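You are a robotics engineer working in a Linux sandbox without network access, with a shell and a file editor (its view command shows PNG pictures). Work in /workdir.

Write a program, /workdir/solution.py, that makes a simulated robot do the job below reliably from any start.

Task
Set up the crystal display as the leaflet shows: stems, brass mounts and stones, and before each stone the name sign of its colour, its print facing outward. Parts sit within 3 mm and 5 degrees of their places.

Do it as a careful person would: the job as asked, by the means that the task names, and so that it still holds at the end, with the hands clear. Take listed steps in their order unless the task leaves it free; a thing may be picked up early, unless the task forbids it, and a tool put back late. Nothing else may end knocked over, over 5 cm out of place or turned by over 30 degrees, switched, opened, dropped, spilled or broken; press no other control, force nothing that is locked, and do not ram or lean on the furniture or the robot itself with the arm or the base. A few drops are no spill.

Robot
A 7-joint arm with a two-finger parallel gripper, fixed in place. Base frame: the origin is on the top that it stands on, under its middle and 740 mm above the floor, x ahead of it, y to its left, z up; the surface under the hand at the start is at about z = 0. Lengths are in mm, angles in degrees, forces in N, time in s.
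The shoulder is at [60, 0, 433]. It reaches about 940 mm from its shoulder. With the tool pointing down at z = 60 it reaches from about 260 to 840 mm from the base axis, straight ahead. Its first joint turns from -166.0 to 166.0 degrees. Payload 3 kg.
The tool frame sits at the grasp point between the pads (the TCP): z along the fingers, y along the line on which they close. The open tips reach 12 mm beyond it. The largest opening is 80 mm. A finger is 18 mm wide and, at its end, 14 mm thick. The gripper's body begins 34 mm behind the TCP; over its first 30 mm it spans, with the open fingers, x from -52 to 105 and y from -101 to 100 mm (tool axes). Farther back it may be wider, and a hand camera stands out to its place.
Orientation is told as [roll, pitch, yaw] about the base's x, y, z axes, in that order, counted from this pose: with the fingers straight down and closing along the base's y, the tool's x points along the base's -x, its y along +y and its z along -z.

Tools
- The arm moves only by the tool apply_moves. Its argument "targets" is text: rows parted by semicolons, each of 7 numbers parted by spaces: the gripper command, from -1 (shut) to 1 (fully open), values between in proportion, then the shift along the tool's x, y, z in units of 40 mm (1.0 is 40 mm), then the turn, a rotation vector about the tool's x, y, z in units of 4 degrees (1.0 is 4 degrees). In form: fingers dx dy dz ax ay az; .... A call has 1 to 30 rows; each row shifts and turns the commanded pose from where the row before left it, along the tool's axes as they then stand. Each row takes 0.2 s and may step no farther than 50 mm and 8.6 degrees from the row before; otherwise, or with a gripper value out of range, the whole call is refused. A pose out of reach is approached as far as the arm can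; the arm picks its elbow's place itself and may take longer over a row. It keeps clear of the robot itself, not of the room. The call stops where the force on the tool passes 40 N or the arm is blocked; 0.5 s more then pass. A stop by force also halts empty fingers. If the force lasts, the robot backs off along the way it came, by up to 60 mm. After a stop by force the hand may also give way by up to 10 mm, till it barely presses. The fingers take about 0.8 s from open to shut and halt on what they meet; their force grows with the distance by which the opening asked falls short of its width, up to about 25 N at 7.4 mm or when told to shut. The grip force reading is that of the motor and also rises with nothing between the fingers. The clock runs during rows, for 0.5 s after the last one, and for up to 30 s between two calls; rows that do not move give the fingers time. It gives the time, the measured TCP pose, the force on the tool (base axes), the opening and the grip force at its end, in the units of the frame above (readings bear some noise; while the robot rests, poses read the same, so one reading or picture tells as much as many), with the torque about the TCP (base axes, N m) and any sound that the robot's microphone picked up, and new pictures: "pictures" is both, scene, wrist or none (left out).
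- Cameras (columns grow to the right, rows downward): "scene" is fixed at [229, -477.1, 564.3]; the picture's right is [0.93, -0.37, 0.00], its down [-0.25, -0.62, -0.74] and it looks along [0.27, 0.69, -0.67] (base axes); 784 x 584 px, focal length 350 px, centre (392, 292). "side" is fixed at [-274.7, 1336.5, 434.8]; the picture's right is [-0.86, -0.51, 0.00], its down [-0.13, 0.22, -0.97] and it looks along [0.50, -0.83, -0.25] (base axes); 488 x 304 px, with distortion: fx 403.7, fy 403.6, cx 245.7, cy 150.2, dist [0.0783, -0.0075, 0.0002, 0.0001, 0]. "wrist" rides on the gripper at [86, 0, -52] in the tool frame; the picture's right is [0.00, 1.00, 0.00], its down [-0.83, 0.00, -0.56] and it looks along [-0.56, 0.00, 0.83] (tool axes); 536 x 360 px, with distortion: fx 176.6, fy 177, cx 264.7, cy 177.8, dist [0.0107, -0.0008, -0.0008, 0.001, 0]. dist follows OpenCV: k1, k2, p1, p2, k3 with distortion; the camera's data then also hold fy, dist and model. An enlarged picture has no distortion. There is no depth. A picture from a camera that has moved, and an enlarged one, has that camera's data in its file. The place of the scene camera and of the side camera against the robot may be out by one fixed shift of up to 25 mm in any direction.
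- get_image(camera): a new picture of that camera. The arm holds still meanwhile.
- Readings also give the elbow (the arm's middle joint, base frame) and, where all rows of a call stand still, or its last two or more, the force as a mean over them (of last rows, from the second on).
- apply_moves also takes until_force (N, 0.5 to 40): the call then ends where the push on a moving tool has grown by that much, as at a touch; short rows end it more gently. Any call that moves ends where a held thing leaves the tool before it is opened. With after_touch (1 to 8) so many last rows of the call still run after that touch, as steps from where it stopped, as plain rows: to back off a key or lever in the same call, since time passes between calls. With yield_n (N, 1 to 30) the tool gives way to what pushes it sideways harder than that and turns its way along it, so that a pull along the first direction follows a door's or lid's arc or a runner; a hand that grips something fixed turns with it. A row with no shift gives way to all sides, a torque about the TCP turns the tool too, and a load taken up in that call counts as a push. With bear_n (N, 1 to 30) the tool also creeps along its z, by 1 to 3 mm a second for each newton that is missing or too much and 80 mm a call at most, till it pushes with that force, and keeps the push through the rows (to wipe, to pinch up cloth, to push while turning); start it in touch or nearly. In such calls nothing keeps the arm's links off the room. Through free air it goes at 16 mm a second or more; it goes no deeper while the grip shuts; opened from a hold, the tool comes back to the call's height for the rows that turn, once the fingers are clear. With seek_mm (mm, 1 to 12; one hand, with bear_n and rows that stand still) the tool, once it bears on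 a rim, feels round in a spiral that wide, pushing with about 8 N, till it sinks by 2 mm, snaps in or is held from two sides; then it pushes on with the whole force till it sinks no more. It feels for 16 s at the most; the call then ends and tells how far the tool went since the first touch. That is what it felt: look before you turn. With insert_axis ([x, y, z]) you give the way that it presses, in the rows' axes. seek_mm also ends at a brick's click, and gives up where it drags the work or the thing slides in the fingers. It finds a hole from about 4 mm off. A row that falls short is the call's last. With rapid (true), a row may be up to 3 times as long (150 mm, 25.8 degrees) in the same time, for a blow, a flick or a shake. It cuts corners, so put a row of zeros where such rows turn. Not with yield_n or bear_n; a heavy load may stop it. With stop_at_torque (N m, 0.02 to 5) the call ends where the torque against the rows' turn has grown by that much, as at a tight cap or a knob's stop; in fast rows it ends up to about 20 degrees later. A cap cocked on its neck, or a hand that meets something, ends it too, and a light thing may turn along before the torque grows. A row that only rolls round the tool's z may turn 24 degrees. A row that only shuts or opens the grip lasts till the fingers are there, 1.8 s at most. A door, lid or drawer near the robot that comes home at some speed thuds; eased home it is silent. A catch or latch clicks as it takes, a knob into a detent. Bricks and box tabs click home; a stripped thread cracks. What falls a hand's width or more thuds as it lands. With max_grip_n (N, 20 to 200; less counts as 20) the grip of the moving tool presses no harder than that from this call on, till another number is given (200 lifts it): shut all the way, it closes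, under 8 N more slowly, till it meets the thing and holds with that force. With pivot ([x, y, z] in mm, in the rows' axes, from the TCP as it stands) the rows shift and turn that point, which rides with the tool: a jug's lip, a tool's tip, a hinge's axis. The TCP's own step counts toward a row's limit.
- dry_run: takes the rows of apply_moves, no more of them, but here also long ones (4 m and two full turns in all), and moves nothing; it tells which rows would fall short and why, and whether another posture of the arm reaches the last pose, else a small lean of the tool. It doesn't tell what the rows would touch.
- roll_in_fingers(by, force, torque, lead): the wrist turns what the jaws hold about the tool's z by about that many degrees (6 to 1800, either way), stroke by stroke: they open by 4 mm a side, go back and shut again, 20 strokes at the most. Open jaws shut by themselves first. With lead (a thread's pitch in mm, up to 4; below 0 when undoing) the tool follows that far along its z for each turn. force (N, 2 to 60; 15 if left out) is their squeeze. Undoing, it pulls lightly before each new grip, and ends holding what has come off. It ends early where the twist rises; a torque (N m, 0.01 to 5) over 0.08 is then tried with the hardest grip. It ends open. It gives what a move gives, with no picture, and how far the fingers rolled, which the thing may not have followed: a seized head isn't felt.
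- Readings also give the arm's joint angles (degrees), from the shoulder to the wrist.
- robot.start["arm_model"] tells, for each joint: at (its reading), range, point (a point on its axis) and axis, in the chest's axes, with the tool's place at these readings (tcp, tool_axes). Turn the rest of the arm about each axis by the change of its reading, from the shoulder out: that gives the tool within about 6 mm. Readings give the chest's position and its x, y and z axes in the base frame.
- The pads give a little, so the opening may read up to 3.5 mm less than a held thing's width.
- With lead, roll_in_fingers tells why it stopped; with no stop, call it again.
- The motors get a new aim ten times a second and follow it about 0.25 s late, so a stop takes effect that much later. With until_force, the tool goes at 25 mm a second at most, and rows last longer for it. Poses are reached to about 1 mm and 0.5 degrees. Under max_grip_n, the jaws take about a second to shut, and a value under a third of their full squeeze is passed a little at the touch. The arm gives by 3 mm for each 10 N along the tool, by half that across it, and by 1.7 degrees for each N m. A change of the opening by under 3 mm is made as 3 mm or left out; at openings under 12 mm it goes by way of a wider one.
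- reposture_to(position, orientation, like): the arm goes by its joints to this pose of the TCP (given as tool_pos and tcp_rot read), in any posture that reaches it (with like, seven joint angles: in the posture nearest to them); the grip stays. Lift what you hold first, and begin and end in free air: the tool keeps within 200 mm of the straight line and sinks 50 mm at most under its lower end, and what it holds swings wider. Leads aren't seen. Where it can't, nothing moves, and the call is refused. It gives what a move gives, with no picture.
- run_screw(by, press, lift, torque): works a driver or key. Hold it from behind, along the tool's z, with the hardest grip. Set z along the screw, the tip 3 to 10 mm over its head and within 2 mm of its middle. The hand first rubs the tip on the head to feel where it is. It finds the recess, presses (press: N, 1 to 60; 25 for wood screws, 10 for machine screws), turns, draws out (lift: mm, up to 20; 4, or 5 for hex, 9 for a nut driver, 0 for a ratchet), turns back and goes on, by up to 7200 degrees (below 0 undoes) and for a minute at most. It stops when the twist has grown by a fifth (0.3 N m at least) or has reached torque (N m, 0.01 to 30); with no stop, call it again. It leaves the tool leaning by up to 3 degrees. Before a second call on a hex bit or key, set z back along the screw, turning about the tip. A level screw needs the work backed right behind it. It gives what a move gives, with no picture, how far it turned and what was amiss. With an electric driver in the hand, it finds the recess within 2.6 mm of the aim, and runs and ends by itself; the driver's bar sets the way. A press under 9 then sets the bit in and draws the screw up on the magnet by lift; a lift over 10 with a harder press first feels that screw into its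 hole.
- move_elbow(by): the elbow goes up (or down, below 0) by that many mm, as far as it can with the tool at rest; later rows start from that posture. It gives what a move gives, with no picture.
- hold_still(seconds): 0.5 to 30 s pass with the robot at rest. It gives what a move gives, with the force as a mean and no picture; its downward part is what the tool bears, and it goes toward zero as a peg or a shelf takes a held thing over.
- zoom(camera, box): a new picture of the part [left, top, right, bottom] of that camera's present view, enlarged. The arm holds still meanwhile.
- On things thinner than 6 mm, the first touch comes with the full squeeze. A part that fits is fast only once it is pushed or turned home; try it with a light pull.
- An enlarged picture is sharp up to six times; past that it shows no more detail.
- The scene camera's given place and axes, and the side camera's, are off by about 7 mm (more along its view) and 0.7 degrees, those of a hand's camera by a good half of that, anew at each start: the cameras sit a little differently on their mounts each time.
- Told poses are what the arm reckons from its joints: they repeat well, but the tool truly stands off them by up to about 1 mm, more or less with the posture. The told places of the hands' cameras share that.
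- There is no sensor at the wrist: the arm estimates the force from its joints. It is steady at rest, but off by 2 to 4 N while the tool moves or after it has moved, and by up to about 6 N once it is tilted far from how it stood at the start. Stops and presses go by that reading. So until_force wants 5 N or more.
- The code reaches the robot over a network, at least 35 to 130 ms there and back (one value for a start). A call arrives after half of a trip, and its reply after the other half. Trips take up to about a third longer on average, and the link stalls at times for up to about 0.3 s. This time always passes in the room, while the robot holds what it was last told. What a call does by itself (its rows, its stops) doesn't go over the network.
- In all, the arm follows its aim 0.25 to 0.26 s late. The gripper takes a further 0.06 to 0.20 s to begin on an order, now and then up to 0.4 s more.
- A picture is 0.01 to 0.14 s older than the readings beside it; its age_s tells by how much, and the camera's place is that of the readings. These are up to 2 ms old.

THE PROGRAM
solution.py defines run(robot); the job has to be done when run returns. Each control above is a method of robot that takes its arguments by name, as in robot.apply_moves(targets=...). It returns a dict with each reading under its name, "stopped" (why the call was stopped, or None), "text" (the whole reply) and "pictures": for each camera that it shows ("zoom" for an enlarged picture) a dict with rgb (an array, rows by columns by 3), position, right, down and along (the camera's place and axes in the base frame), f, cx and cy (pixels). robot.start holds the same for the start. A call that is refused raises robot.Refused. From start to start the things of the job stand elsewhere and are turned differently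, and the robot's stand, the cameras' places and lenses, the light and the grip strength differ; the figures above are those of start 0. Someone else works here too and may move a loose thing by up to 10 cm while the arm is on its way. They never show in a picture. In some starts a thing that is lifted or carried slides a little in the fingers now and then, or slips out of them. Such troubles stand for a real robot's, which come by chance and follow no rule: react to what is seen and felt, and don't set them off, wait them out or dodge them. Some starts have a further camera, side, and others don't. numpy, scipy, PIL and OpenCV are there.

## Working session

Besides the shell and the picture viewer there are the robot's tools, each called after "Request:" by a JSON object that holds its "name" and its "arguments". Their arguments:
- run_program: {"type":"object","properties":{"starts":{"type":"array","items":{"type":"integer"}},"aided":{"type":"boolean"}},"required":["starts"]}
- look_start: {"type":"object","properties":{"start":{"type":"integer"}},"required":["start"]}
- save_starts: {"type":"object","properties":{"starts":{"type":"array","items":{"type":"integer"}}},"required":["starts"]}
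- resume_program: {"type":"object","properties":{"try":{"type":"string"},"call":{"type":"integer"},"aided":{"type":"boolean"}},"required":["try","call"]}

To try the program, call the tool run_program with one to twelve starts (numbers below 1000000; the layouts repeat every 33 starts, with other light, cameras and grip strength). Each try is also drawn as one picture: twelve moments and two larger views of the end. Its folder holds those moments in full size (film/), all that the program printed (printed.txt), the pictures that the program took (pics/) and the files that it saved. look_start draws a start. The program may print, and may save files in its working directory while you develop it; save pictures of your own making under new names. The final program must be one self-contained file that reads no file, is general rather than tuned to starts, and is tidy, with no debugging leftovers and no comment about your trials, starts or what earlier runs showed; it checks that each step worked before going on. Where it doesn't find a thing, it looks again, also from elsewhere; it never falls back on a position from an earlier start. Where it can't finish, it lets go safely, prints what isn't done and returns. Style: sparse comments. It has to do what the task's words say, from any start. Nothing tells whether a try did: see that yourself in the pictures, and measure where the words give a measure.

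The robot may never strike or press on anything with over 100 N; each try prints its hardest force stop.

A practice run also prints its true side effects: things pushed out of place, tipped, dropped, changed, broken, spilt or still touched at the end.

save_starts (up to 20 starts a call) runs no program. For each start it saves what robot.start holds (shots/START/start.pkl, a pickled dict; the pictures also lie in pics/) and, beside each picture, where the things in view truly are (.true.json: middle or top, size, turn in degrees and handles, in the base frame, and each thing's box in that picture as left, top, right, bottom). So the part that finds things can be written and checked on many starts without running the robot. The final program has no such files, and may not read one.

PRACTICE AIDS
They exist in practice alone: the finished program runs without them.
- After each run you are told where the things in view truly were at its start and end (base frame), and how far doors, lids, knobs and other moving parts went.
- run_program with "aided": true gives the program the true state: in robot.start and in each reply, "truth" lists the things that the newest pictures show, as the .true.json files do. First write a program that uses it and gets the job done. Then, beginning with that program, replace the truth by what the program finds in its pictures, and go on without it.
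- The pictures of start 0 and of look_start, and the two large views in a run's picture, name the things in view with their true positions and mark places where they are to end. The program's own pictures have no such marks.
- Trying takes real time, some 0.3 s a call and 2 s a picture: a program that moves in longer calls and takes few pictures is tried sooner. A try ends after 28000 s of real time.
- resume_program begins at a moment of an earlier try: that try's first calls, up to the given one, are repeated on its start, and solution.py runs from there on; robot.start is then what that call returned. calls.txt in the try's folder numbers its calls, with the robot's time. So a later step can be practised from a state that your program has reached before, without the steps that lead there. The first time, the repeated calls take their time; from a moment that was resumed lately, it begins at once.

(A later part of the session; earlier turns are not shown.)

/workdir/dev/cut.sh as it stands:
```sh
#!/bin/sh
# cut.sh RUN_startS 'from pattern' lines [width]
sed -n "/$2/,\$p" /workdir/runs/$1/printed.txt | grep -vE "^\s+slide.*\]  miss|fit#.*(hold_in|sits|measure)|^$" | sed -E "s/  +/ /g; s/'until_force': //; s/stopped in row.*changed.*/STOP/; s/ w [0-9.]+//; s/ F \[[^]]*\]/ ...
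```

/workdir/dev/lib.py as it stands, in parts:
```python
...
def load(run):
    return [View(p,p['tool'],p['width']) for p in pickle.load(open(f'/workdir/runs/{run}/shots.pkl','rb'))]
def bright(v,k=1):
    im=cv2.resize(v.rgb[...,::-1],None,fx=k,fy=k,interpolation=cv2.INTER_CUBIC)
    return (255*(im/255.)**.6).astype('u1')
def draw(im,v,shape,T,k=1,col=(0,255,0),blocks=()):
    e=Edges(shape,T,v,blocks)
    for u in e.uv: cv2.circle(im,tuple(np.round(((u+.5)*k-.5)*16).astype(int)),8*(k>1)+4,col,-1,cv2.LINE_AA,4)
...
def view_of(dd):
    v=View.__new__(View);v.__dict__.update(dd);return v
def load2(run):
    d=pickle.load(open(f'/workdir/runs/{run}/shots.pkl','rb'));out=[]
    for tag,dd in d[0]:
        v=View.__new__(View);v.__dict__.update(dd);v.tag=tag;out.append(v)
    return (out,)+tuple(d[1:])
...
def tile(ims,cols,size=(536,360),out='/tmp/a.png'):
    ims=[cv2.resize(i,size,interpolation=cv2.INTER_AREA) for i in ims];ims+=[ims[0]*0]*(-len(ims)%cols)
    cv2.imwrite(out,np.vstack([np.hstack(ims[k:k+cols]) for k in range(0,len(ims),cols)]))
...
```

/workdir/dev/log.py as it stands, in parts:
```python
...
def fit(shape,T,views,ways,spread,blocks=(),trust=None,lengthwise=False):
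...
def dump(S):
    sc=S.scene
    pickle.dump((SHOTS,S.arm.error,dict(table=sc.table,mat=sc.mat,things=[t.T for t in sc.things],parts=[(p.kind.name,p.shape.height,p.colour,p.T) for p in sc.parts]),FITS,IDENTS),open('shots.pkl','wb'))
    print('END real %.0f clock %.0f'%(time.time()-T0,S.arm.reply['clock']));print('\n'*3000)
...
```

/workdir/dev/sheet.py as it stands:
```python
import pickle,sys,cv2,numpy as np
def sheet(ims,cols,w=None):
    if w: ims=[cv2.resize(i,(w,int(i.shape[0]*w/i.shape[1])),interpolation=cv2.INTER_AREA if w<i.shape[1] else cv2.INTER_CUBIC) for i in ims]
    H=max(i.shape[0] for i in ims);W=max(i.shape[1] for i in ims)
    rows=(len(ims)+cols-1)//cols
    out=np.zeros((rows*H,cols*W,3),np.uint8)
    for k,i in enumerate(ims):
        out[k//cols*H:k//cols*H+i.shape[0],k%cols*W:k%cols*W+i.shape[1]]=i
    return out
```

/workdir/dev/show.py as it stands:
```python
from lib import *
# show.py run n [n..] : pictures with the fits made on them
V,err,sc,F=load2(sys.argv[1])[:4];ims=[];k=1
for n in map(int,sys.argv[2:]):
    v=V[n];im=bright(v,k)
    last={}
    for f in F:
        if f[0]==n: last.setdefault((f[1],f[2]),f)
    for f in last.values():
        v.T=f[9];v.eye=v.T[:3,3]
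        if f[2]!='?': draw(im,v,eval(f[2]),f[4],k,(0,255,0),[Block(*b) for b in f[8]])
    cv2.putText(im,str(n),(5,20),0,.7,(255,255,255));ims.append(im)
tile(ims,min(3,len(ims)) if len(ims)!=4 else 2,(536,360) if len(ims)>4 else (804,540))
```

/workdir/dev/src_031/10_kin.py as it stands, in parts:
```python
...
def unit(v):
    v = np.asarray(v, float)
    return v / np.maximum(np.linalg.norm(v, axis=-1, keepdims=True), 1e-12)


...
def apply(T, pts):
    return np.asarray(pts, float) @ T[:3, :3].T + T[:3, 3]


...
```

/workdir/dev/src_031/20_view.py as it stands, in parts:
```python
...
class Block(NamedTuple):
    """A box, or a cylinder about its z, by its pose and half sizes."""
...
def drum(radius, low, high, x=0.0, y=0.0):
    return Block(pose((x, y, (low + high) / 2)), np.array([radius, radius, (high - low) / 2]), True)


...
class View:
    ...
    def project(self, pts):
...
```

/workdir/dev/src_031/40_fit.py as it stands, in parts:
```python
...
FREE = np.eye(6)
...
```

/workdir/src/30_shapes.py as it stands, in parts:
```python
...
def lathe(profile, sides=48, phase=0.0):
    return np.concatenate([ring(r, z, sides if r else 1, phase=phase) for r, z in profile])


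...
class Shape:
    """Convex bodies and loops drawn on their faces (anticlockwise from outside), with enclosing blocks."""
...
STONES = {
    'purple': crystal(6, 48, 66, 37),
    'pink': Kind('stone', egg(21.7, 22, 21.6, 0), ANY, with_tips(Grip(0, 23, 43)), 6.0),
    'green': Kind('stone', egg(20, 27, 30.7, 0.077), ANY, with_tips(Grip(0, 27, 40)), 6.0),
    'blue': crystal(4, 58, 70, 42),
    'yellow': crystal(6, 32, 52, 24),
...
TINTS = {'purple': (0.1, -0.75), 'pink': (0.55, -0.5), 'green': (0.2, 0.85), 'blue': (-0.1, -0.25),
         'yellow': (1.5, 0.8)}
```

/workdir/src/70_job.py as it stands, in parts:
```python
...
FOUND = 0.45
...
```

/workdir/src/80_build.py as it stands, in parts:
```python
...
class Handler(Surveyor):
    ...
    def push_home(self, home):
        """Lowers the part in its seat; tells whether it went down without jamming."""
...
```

```bash
cd /workdir/dev && python show.py 032_start147 26 27 28 233 302 304; cat ../src/40_fit.py; sh cut.sh 032_start147 'TAKE green stone .* 376' 8; sh cut.sh 032_start147 'TAKE mount .522' 6
```

```text
# ---------------------------------------------------------------- fitting shapes to edges

FREE = np.eye(6)


class Edges:
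    """The visible edges of a shape in one view."""

    def __init__(self, shape, T, view, blocks=()):
        eye = apply(inv(T), view.eye)
        spacing = max(shape.radius / 40, 4 * np.linalg.norm(eye - shape.middle) / view.focal[0])
        own, way, weight = shape.outline(eye, spacing)
        pts = apply(T, own)
        keep = view.sees(pts, blocks) & (pts[:, 2] > -5)
        self.view, self.own, self.weight, pts = view, own[keep], weight[keep], pts[keep]
        self.whole = weight.sum()
        self.uv = view.project(pts)
        self.along = unit(view.project(apply(T, self.own + 0.05 * way[keep])) - self.uv)
        self.normal = self.along[:, ::-1] * [1, -1]
        slope = np.stack([((view.project(pts + 0.05 * T[:3, k]) - self.uv) * self.normal).sum(1) / 0.05
                          for k in range(3)], 1)
        self.jacobian = np.c_[slope, np.radians(np.cross(self.own, slope))]

    def contrast(self, step, count):
        """Edge strength across each edge point, at steps from -count to count."""
        across = np.arange(-count - 1, count + 2)[:, None] * step * self.normal[:, None] + self.uv[:, None]
        colour = sum(self.view.sample(across + t * self.along[:, None]) for t in (-1.5, 0, 1.5)) / 3
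        level = ndimage.uniform_filter1d(np.linalg.norm(colour, axis=-1), 11, mode='nearest')
        return np.linalg.norm(colour[:, 2:] - colour[:, :-2], axis=-1) / (level[:, 1:-1] + 40)

    def offsets(self, reach):
        """Offset in pixels to the best edge within reach, and its strength from 0 to 1."""
        count = int(np.ceil(reach)) + 1
        g = self.contrast(1.0, count)
        mid = g[:, 1:-1]
        peaks = np.where((mid >= g[:, :-2]) & (mid > g[:, 2:]), strength(mid), 0)
        k = (peaks * np.exp(-0.5 * (np.arange(1 - count, count) / reach) ** 2)).argmax(1)
        i = np.arange(len(g))
        a, b, c = g[i, k], g[i, k + 1], g[i, k + 2]
        return k + 1 - count + np.clip(0.5 * (a - c) / np.minimum(a - 2 * b + c, -1e-6), -0.5, 0.5), peaks[i, k]


def strength(contrast):
    return contrast ** 2 / (contrast ** 2 + 0.07 ** 2)


class Fit(NamedTuple):
    T: np.ndarray
    score: float
    seen: float
    length: float = 0.0


def edges_in(shape, T, views, blocks, lengthwise):
    edges = [e for e in (Edges(shape, T, v, blocks) for v in views) if len(e.uv) > 3]
    for e in edges if lengthwise else ():
        telling = abs(e.jacobian[:, 2]) + 0.01
        e.weight = e.weight * (0.5 + 0.5 * telling / np.average(telling, weights=e.weight))
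    return edges


def search(edges, ways, spread, rng):
    """The step within the spread that lays the most edge points on edges."""
    tables, slopes = [], []
    for e in edges:
        J = e.jacobian @ ways.T
        step = max(1.0, np.linalg.norm(J * spread, axis=1).max() * 1.3 / 24)
        table = ndimage.gaussian_filter1d(strength(e.contrast(step, 24)), 0.7)
        tables.append((table - 0.5 * table.mean(1, keepdims=True)) * e.weight[:, None])
        slopes.append(J / step)
    every = max(1, sum(map(len, tables)) // 350)
    table, J = np.concatenate(tables)[::every], np.concatenate(slopes)[::every]
    table = table / np.concatenate([e.weight for e in edges])[::every].sum()
    steps = np.r_[np.zeros((1, len(spread))), rng.uniform(-1, 1, (400 * len(spread), len(spread)))]
    for k in range(5):
        at = np.clip(np.rint(steps * spread @ J.T).astype(int) + 24, 0, 48)
        score = table[np.arange(len(table)), at].sum(1) - 0.02 * (steps ** 2).mean(1)
        best = steps[np.argsort(-score)[:max(3, 24 >> k)]]
        near = np.repeat(best, 360 // len(best), 0)
        steps = np.r_[best, np.clip(near + rng.normal(0, 0.2 * 0.55 ** k, near.shape), -1.1, 1.1)]
    return best[0] * spread


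def fit(shape, T, views, ways, spread, blocks=(), trust=None, lengthwise=False):
    """Moves a shape along the given twists, by up to about the spread, onto the edges in the views.

    With lengthwise, the few edges that tell where it is along its own axis count as much as the rest."""
    ways, spread = np.array(ways, float), np.array(spread, float)
    stiff = 1 / np.array(spread if trust is None else trust, float) ** 2
    rng, total = np.random.default_rng(0), np.zeros(len(spread))
    for scale in (1, 0.3, 0.1):
        edges = edges_in(shape, T, views, blocks, lengthwise)
        if not edges or max(abs(e.jacobian @ ways.T * spread * scale).max() for e in edges) < 2.5:
            break
        step = search(edges, ways, spread * scale, rng)
        T, total = T @ twist(step @ ways), total + step
    for reach in (3.0, 2.0, 1.5, 1.5):
        edges = edges_in(shape, T, views, blocks, lengthwise)
        if not edges:
            return Fit(T, 0.0, 0.0)
        J = np.concatenate([e.jacobian for e in edges]) @ ways.T
        weight = np.concatenate([e.weight for e in edges])
        off, sure = np.concatenate([e.offsets(reach) for e in edges], 1)
        step = np.zeros(len(spread))
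        for _ in range(3):
            w = weight / weight.mean() * sure / (1 + ((off - J @ step) / (0.4 * reach)) ** 2) / 4
            step = np.linalg.solve(J.T * w @ J + np.diag(stiff), J.T * w @ off - stiff * total)
        T, total = T @ twist(step @ ways), total + step
    score = weight @ (sure * np.exp(-0.5 * ((off - J @ step) / 1.2) ** 2)) / weight.sum()
    return Fit(T, score, weight.sum() / np.mean([e.whole for e in edges]), weight.sum())


def fit_corners(T, views, pivot):
    """Moves a sign that is seen edge-on in its own plane, till its corners lie on edges that all the views show."""
    plane, marks = apply(T, np.mgrid[0:1, -70:70:0.2, -50:70:0.2].T[:, :, 0]), []
    for view in views:
        image = cv2.blur(view.smooth, (7, 1))
        step = np.roll(image, 1, 0) - np.roll(image, -1, 0)
        short = np.linalg.norm([step, 1.5 * (step - cv2.blur(step, (31, 1)))], axis=3).min(0)
        edge = strength(1.6 * short / (np.linalg.norm(cv2.blur(image, (1, 11)), axis=2) + 40))
        marks.append(view.sample(view.project(plane), ndimage.gaussian_filter1d(edge, 1.2, 0)))
    along, up, swing = np.mgrid[-12:12.1:0.5, -18:8.1:0.5, -36:36.1].reshape(3, -1, 1)
    eye, pivot = (apply(inv(T), p) @ [0, 1, 1j] for p in (views[0].eye, pivot))
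    spin = np.exp(1j * np.radians(swing))
    foot = pivot + along + 1j * up - pivot * spin
    eye = (eye - foot) / spin
    sides = np.clip(np.c_[-eye.imag, eye.real - 25, eye.imag - 34, -25 - eye.real] / 14, 0, 1) ** 3
    both, either = (f(sides, np.roll(sides, 1, 1)) for f in (np.minimum, np.maximum))
    cells = 5 * (foot + spin * [-24.8 + 0.2j, 24.8 + 0.2j, 24.8 + 33.8j, -24.8 + 33.8j] + 70 + 50j)
    marked = ndimage.map_coordinates(np.min(marks, 0), [cells.imag, cells.real], order=0)
    score = (np.where(both > 0, both, either > 0) * (marked - 0.3)).sum(1, keepdims=True)
    k = (score - 0.045 * np.log(1 + along ** 2 + up ** 2 + swing ** 2 / 2)).argmax()
    return T @ pose([0, foot[k, 0].real, foot[k, 0].imag], turn(X, swing[k, 0]))


def calibrate(views, poses, error, blocks):
    """The camera's error on its mount and the base's pose, from views in which the base was fitted."""
    terms = []
    for view, T in zip(views, poses):
        e = Edges(BASE, T, view, blocks)
        off, sure = e.offsets(1.5)
        terms.append((e, e.uv + off[:, None] * e.normal, np.sqrt(sure * e.weight / e.weight.mean())))
    start = upright(*poses[0][:2, 3], 0, yaw_of(poses[0]))

    def residuals(v):
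        out = [v[:3] / 6, v[3:6] / 0.8, v[9:] / 0.4]
        for (e, uv, w), slack in zip(terms, v[9:].reshape(-1, 3)):
            pts = apply(start @ upright(*v[6:8], 0, v[8]), e.own) + slack
            miss = ((e.view.mount(twist(v[:6])).project(pts) - uv) * e.normal).sum(1)
            out.append(0.4 * w * np.arctan(miss))
        return np.concatenate(out)

    v = np.r_[error[:3, 3], rotvec(error[:3, :3]), np.zeros(3), np.ravel([T[:3, 3] - start[:3, 3] for T in poses])]
    v = optimize.least_squares(residuals, v, method='lm', max_nfev=3000).x
    return twist(v[:6]), start @ upright(*v[6:8], 0, v[8])
TAKE green stone [ 376. -558. 17.] cost 4.4 (0, 27, 40, 0.0, 0.0, (0, 0), 0.0, 0.0) tilt 22/60 lean 82 t=1737
 fit#302 locate STONES["green" score 0.40 seen 1.00 d [-0.4 0.09 0. ] [ 0. -0. -1.]
Trouble: the green stone is not where it was
FORGET green stone [ 376. -558. 17.] t=1748
SEARCH stone green #303 t=1748
IDENT #304 stone green score 0.44 ov 0.92 [ 405. -560. 21.] err [-0.2 -0.9 1.7] lean 82/84
SEARCHED False #325
SEARCH stone green #325 t=1848
TAKE mount [522. 209. 0.] cost 2.3 (0, 23, 39, 0.0, 0.0, (0, 0), 0.0, 0.0) tilt 19/20 lean 0 t=1313
 fit#230 locate MOUNT.shape score 0.70 seen 1.00 d [-1.31 3.91 0. ] [ 0. 0. -0.38]
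 slide [ -0.83 4.23 -59.81] {10} miss [ 0.03 0.97 -0.19] 
 fit#231 locate MOUNT.shape score 0.70 seen 1.00 d [-0.32 0.38 -0. ] [0. 0. 0.12]
 slide [ -7.44 -7.84 -27.7 ] {10} miss [ 0.24 -0.56 0.2 ] 
 slide [ 0. 0. 11.] {25} miss [-0.6 -0.4 -0.3] 
```

View /tmp/a.png

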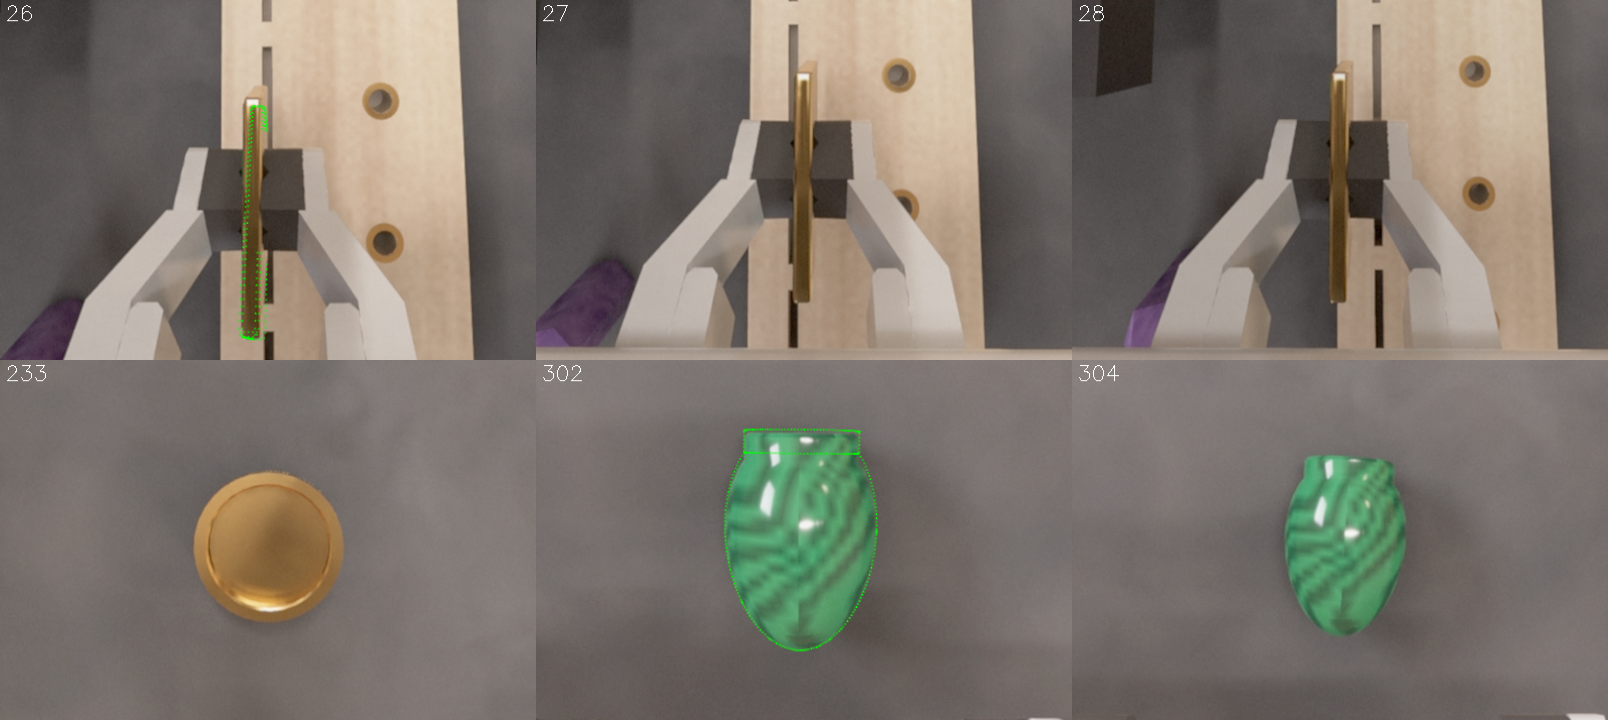

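```bash
cd /workdir
sed -n 68,86p runs/032_start133/printed.txt | sed -E 's/  +/ /g' | cut -c1-170; grep -h -B3 -E "passed its limit" runs/029_start66/printed.txt | sed -E 's/  +/ /g' | cut -c1-170;  grep -E "^(TAKE|HOLD|SLID|Trouble|PUT|FEEL).*pink sign" runs/032_start133/printed.txt | cut -c1-150; sed -n 100,116p src/30_shapes.py
```

```text
 fit#25 fit_hold SIGN.shape score 0.80 seen 0.90 d [-0.21 -0.06 -0.2 ] [-0.15 -0.08 0.07]
 fit#25 fit_hold SIGN.shape score 0.79 seen 0.89 d [ 2.08 -0.17 -3.86] [-0. -0.2 -0. ]
 fit#25 fit_hold SIGN.shape score 0.81 seen 0.90 d [-0.07 0.02 0.06] [-0.21 0.01 -0.04]
HOLD [25] green sign [-14.4 -0. 24.9] err [ 0.3 0. -0.2] lean 1/1
 fit#25 check_seat BASE score 0.88 seen 0.27 d [-0.08 0.39 0.07] [ 0. 0. -0.02]
 truth green name sign [246. 70. 51.] yaw -89.0 tilt 0
 slide [ -0.25 0.06 -20.22] {'until_force': 8} miss [0.35 0.04 0.52] F [1.2 1.4 0.1] w 49.6 
 slide [-0.25 -0.02 -0.26] miss [ 0.35 -0.08 0.06] F [1.2 0.5 0.7] w 49.6 
 slide [-0.32 0.05 -0.16] miss [ 0.22 -0.05 0.16] F [1.2 0.5 0.8] w 49.6 
 slide [-0.25 0.05 -0.16] miss [-0.15 -0.05 -0.04] F [2.2 1.9 0.8] w 49.6 
 truth green name sign [246. 70. 45.] yaw -89.0 tilt 0
 slide [ 0. 0. -5.62] {'until_force': 6} miss [ 0.1 -0.1 -0.08] F [2.2 0.6 1.4] w 49.6 
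 truth green name sign [246. 70. 40.] yaw -89.0 tilt 0
 slide [ 0. 0. -11.42] {'until_force': 7} miss [ 0.2 -0.2 5.72] F [1.3 0.6 1. ] w 49.6 stopped in row 9: the force on the tool passed its limit at 62 N (the readings are 
FEEL green sign True [ 0.25 -0.36 -9.28] toolx [-0.9 -0. ] pecks 1
 slide [0. 0. 0.5] miss [ 0.1 0.1 -0.4] F [1.3 0.6 0.9] w 49.6 
 slide [0. 0. 0.] miss [0. 0. 0.] F [1.3 0.2 1.5] w 57.8 
 slide [12.52 0.02 21.59] miss [-0.12 0.08 0.51] F [ 1.8 0.7 -0.7] w 57.8 
 slide [ 0.12 -0.08 39.49] miss [-0.72 -0.02 0.61] F [1.8 0.8 0. ] w 57.8 
 slide [ 0.4 0.34 -0.17] miss [0.3 0.66 0.17] F [-2.1 -1. -0.4] w 49.8 
 slide [-0.09 -0.36 -0.17] miss [ 0.09 -0.34 -0.23] F [-1.9 1.4 -1.2] w 49.8 
 slide [ 0. 0. -5.44] {'until_force': 6} miss [-0.1 0.3 -0.36] F [-0.1 0.7 -0.9] w 49.8 
 slide [ 0. 0. -11.14] {'until_force': 7} miss [ 0.2 -0.1 6.54] F [-0.7 0.5 -1.5] w 49.8 stopped in row 6: the force on the tool passed its limit at 40 N (the readings ar
TAKE pink sign [ 417. -159.   10.] cost 8.7 (90, 28, 4, 1.5, 0.0, (0, 12), 6, 0.0) tilt 0/0 lean 0 t=236
PUT pink sign [245.7 132.1  22.4] on block t=252
Trouble: the pink sign sits too awkwardly in the fingers
PUT pink sign [245.7 132.1  22.4] on block t=252
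Trouble: the pink sign sits too awkwardly in the fingers
PUT pink sign [ 417.5 -158.6   10.3] on block t=252
HOLD [46, 47, 45] pink sign [ 1.4 -0.1 39.1] err [ 0.4 -0.  -0.1] lean 0/0
HOLD [46, 47, 48] pink sign [ 1.5 -0.2 38.9] err [ 0.6 -0.5  0.7] lean 0/1
FEEL pink sign True [-0.1   0.68 -7.42] toolx [-0.1 -1. ] pecks 1
TAKE pink sign [ 417. -157.   10.] cost 8.6 (90, 28, 4, 1.5, 0.0, (0, 12), 6, 0.0) tilt 0/0 lean 0 t=275
PUT pink sign [245.7 132.1  22.4] on block t=292
HOLD [55, 56, 54] pink sign [-1.1 -0.2 39.9] err [ 0.1 -0.4 -0. ] lean 0/0
HOLD [55, 56, 57] pink sign [-0.9 -0.3 40.2] err [ 0.2 -0.6 -0.3] lean 0/0
FEEL pink sign True [ 0.14 -0.28 -6.56] toolx [ 0. -1.] pecks 1
    return shape


def stem_shape(length):
    return Shape([lathe([(4, 0), (5, 1), (5, length - 1.2), (4, length)], 32)], [drum(5, 0, length)], crease=0.3)


def prism(sides, shoulder, height):
    return Shape([lathe([(15.35, 0), (14.55, shoulder), (0, height)], sides)], [drum(15.3, 0, height)])


def egg(radius, middle, half, taper):
    a = np.radians(np.arange(-48, 90, 9.2))
    profile = np.c_[radius * np.cos(a) * (1 - taper * np.sin(a)), middle + half * np.sin(a)]
    bodies = [lathe(list(profile) + [(0, middle + half)], 40), lathe([(15.1, 0), (15.1, 5.7)], 40)]
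    return Shape(bodies, [drum(radius + 0.3, 6, middle + half), drum(15.2, 0, 6)], crease=0)
```

```bash
cd /workdir && sed -n 1,99p src/30_shapes.py; cat dev/e43.py; grep -h "^TAKE.* sign" runs/03[12]*/printed.txt | sed -E 's/.*cost [0-9.]+ \(([0-9]+), (.*)\) tilt.*/\2/' | sort | uniq -c
```

```text
# ---------------------------------------------------------------- shapes

def ring(radius, z, sides=48, x=0.0, y=0.0, phase=0.0):
    a = np.radians(phase + np.arange(sides) * 360 / sides)
    return np.stack([x + radius * np.cos(a), y + radius * np.sin(a), np.full(sides, float(z))], 1)


def lathe(profile, sides=48, phase=0.0):
    return np.concatenate([ring(r, z, sides if r else 1, phase=phase) for r, z in profile])


def frame(x0, x1, y0, y1, z):
    return np.array([[x0, y0, z], [x1, y0, z], [x1, y1, z], [x0, y1, z]], float)


def corners(block):
    x, y, z = block.half
    return apply(block.T, np.concatenate([frame(-x, x, -y, y, -z), frame(-x, x, -y, y, z)]))


class Shape:
    """Convex bodies and loops drawn on their faces (anticlockwise from outside), with enclosing blocks."""

    def __init__(self, bodies, blocks, loops=(), crease=0.5):
        self.bodies, self.blocks, self.loops, self.planes = bodies, blocks, loops, []
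        edges = []
        for points in bodies:
            hull = ConvexHull(points)
            face, side = np.nonzero(hull.neighbors > np.arange(len(hull.simplices))[:, None])
            n1, n2 = hull.equations[face, :3], hull.equations[hull.neighbors[face, side], :3]
            a, b = (points[hull.simplices[face, (side + k) % 3]] for k in (1, 2))
            fold = (n1 * n2).sum(1)
            edges.append(np.c_[a, b, n1, n2, crease * (fold < 0.93)][fold < 0.99999])
            self.planes.append(np.unique(hull.equations.round(5), axis=0))
        for loop in loops:
            normal = unit(np.cross(loop[1] - loop[0], loop[2] - loop[1]))
            edges.append(np.c_[loop, np.roll(loop, 1, 0), np.tile(np.r_[normal, normal, 1], (len(loop), 1))])
        self.edges = np.concatenate(edges)
        self.points = np.concatenate(bodies)
        self.faces = np.unique(ConvexHull(self.points).equations[:, :3].round(5), axis=0)
        self.height = self.points[:, 2].max()
        self.middle = (self.points.min(0) + self.points.max(0)) / 2
        self.radius = np.linalg.norm(self.points - self.middle, axis=1).max()

    def hides(self, eye, pts):
        hidden = np.zeros(len(pts), bool)
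        for planes in self.planes:
            slope = (pts - eye) @ planes[:, :3].T
            cut = -(planes[:, :3] @ eye + planes[:, 3] + 0.15) / np.where(abs(slope) < 1e-9, 1e-9, slope)
            near, far = np.where(slope < 0, cut, 0).max(1), np.where(slope < 0, 1, cut).min(1)
            hidden |= near < np.minimum(far, 1)
        return hidden

    def skin(self, count):
        """Points that are spread evenly over the edges."""
        pts = np.linspace(self.edges[:, :3], self.edges[:, 3:6], 13).reshape(-1, 3)
        apart, picks = np.linalg.norm(pts - self.middle, axis=1) + 1000, []
        for _ in range(count):
            picks.append(pts[apart.argmax()])
            apart = np.minimum(apart, np.linalg.norm(pts - picks[-1], axis=1))
        return np.array(picks)

    def over(self, axis):
        """Half a turn about the middle."""
        return pose(self.middle) @ pose(R=turn(axis, 180)) @ pose(-self.middle)

    def outline(self, eye, spacing):
        """Points, directions and weights of the edges seen from eye (all in the shape's frame)."""
        e = self.edges
        front = [((eye - e[:, :3]) * e[:, k:k + 3]).sum(1) > 0 for k in (6, 9)]
        worth = np.where(front[0] != front[1], 1.0, (front[0] & front[1]) * e[:, 12])
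        e, worth = e[worth > 0], worth[worth > 0]
        count = np.ceil(np.linalg.norm(e[:, 3:6] - e[:, :3], axis=1) / spacing).astype(int)
        part = (np.arange(count.sum()) - np.repeat(count.cumsum() - count, count) + 0.5) / np.repeat(count, count)
        e, worth, count = (np.repeat(v, count, 0) for v in (e, worth, count))
        run = e[:, 3:6] - e[:, :3]
        pts = e[:, :3] + part[:, None] * run
        way = unit(np.where(e[:, 12:] > 0, run, np.cross(e[:, 6:9] + e[:, 9:12], eye - pts)))
        weight = worth * np.linalg.norm(np.cross(way, unit(eye - pts)), axis=1) * abs((run * way).sum(1)) / count
        keep = weight > 0.02
        if len(self.planes) > 1:
            keep &= ~self.hides(eye, pts)
        return pts[keep], way[keep], weight[keep]


def slab(depth, length, low, high, loops=()):
    block = box((-depth / 2, -length / 2, low), (depth / 2, length / 2, high))
    return Shape([corners(block)], [block], loops)


def sign_shape():
    """A plate with bevelled edges and a print on the side of -x."""
    block = box((-2, -25, 0), (2, 25, 34))
    body = np.concatenate([corners(block.grown(0.7 * (axis - 1))) for axis in (X, Y, Z)])
    printed = np.array([[-2, 23.6, 11.3], [-2, -23.6, 11.3], [-2, -23.6, 32.8], [-2, 23.6, 32.8]])
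    shape = Shape([body], [block], [printed], crease=0.25)
    shape.faces = np.r_[np.eye(3), -np.eye(3)]

def build(self):
    self.places = places_of(self.take_stock())
    signs = self.places[:5]
    self.make_room()
    signs.sort(key=self.urgency)
    self.complete(signs)
    if self.scene.base.origin: self.attempt(self.restore_base)
    self.attempt(self.inspect)
    self.places = signs
Builder.build=build
_fi=Handler.feel_in;COUNT=[0]
def feel_in(self,mouth,home,tries):
    arm=self.arm
    if self.grip.edge_on and tries==6:
        T=mouth@self.held;L,W=T[:3,1]*[1,1,0],T[:3,0]*[1,1,0];rim=mouth[2,3];c=0;COUNT[0]+=1;s=(-1)**COUNT[0]
        arm.slide(shifted(mouth,3*Z));first=arm.look(apply(arm.T@self.held,SIGN.shape.points),1.3)
        print('EXP toolx.L',mouth[:3,0]@L,'tilt',angle(mouth[:3,2],-Z),'toolz.L',mouth[:3,2]@L)
        for l,w in ((2*s,0),(2*s,0),(-2*s,0),(-2*s,0),(0,1.5),(0,-1.5),(1.2,0),(-1.2,0),(0,.8),(0,-.8),(.6,0),(-.6,0)):
            start=self.dab(shifted(mouth,(l-c)*L+w*W+2*Z),rim-3.5)
            deep=rim-arm.T[2,3];tq=np.array(arm.reply['ft_torque'])@W;off=(start-mouth)[:3,3]
            arm.slide(shifted(arm.T,(rim+2-arm.T[2,3])*Z),step=2.5)
            c2=creep(self.held,first,arm.look(apply(arm.T@self.held,SIGN.shape.points),1.3))
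            print('EXP at %.1f %.1f deep %.1f creep %.1f total %.1f torque %.2f'%(off@L+c,off@W,deep,c2-c,c2,tq),versus(SIGN,self.part.colour,arm.T@self.held@pose(c2*Y)));c=c2
        mouth,home=shifted(mouth,-c*L),shifted(home,-c*L);self.held=self.held@pose(c*Y);self.taken=self.taken@pose(c*Y)
    return _fi(self,mouth,home,tries)
Handler.feel_in=feel_in
     65 28, 4, 0, 0, (0, 0), 0.0, 0.0
     11 28, 4, 1.5, 0.0, (0, 12), 6, 0.0
      2 28, 4, 2, 17, (0, 0), 0.0, 0.0
      2 28, 4, 5, 17, (5, 7), 0.0, 0.0
     21 28, 50, 2.5, 0.0, (0, 0), 0.0, 0.0
     10 28, 50, 6, 0.0, (0, 12), 9, 0.0
      1 6, 50, 5, 0.0, (0, 0), 0.0, 0.0
```

```bash
cd /workdir/dev && cat > t66.py <<'EOF'
from lib import *
out={'green':[],'pink':[]}
for d in sorted(glob.glob('/workdir/runs/03[12]_*')):
    run=d.split('/')[-1];V,err,sc,F,I=load2(run)
    for c in out:
        fs=[f for f in F if f[2]=='STONES["%s"].shape'%c and f[1]=='locate']
        for f in fs[:2]: out[c].append((run,[V[f[0]].__dict__],f[4],f[8]))
    for ns,spot,k,snap,res,tr in I[:]:
        if k[2] in out and res[1]>.85 and sum(o[0]==run for o in out[k[2]])<6: out[k[2]].append((run,[V[n].__dict__ for n in ns],res[2],[]))
pickle.dump(out,open('eggs.pkl','wb'));print({k:len(v) for k,v in out.items()})
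EOF
python t66.py; cat > t67.py <<'EOF'
from lib import *
D=pickle.load(open('eggs.pkl','rb'))
def egg2(radius, middle, half, taper, foot, low=0):
    a = np.radians(np.arange(-58, 90, 9.2))
    profile = np.c_[radius * np.cos(a) * (1 - taper * np.sin(a)), middle + half * np.sin(a)]
    bodies = [lathe(list(profile) + [(0, middle + half)], 40), lathe([(foot, low), (foot, 9)], 40)]
    return Shape(bodies, [drum(radius + 0.3, 6, middle + half), drum(15.2, 0, 6)], crease=0)
for c,p in (('green',(20,27,30.7,.077)),('pink',(21.7,22,21.6,0))):
    C=[([view_of(v) for v in vs],T,[Block(*b) for b in bl]) for run,vs,T,bl in D[c]]
    def ev(sh):
        r=[]
        for vs,T,bl in C:
            f=fit(sh,T,vs,FREE[:5] if len(vs)>1 else FREE[:2],(1.5,1.5,1.5,3,3)[:5 if len(vs)>1 else 2],bl,None,len(vs)>1);r.append((len(vs),f.score,apply(f.T,sh.points)[:,2].min()))
        r=np.array(r);a=r[r[:,0]==1,1];b=r[r[:,0]>1];return '%.3f min %.2f'%(a.mean(),a.min()),b[:,1],b[:,2]
    print(c,'old',*ev(STONES[c].shape))
    for foot,low in ((15.1,0),(14.6,0),(14.2,0),(13.8,0),(14.2,.5),(14.2,1)): print(foot,low,*ev(egg2(*p,foot,low)))
EOF
python t67.py
```

```text
{'green': 41, 'pink': 36}
green old 0.706 min 0.52 [0.65 0.47 0.44 0.43 0.43] [-1.22 -0.94 -1.16 -0.58 -0.99]
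15.1 0 0.705 min 0.51 [0.69 0.5  0.47 0.5  0.45] [-1.22 -0.94 -1.22 -0.54 -0.91]
14.6 0 0.684 min 0.50 [0.73 0.53 0.52 0.52 0.53] [-1.25 -0.82 -0.56 -0.64 -0.85]
14.2 0 0.645 min 0.50 [0.69 0.53 0.52 0.52 0.55] [-1.22 -0.62 -0.62 -0.52 -0.93]
13.8 0 0.636 min 0.48 [0.63 0.52 0.52 0.53 0.55] [-1.14 -0.51 -0.59 -0.49 -0.95]
14.2 0.5 0.640 min 0.51 [0.61 0.52 0.52 0.51 0.53] [-1.25 -0.51 -0.71 -0.63 -1.01]
14.2 1 0.635 min 0.47 [0.57 0.49 0.52 0.45 0.49] [-1.17 -0.38 -0.59 -0.44 -0.95]
pink old 0.839 min 0.57 [] []
15.1 0 0.851 min 0.58 [] []
14.6 0 0.790 min 0.56 [] []
14.2 0 0.737 min 0.51 [] []
13.8 0 0.735 min 0.44 [] []
14.2 0.5 0.729 min 0.42 [] []
14.2 1 0.729 min 0.40 [] []
```

```bash
cd /workdir/dev && cat > t68.py <<'EOF'
from lib import *
D=pickle.load(open('eggs.pkl','rb'));ims=[]
def crop(v,sh,T,bl):
    k=5;im=bright(v,k);draw(im,v,sh,T,k,(0,0,255),bl);c=np.int32(v.project(apply(T,np.array([[0,0,12.]])))[0]*k);r=int(32*k*v.focal[0]/np.linalg.norm(T[:3,3]-v.eye))
    im=cv2.copyMakeBorder(im,r,r,r,r,0);return im[c[1]:c[1]+2*r,c[0]:c[0]+2*r]
for c in D:
    sh=STONES[c].shape
    L=[(abs(unit(view_of(v).eye-T[:3,3])@T[:3,2]),i,j) for i,(run,vs,T,bl) in enumerate(D[c]) for j,v in enumerate(vs)];seen=set()
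    for s,i,j in sorted(L):
        run,vs,T,bl=D[c][i]
        if run not in seen and len(seen)<3: seen.add(run);ims.append(crop(view_of(vs[j]),sh,T,[Block(*b) for b in bl]));print(run,s)
tile(ims,3,(520,520))
EOF
python t68.py
```

```text
032_start147 0.11024762299892527
031_start101 0.13549802564952423
032_start148 0.4804200321799553
032_start141 0.4226668601217184
031_start117 0.43797896079345794
032_start145 0.46191751454980995
```

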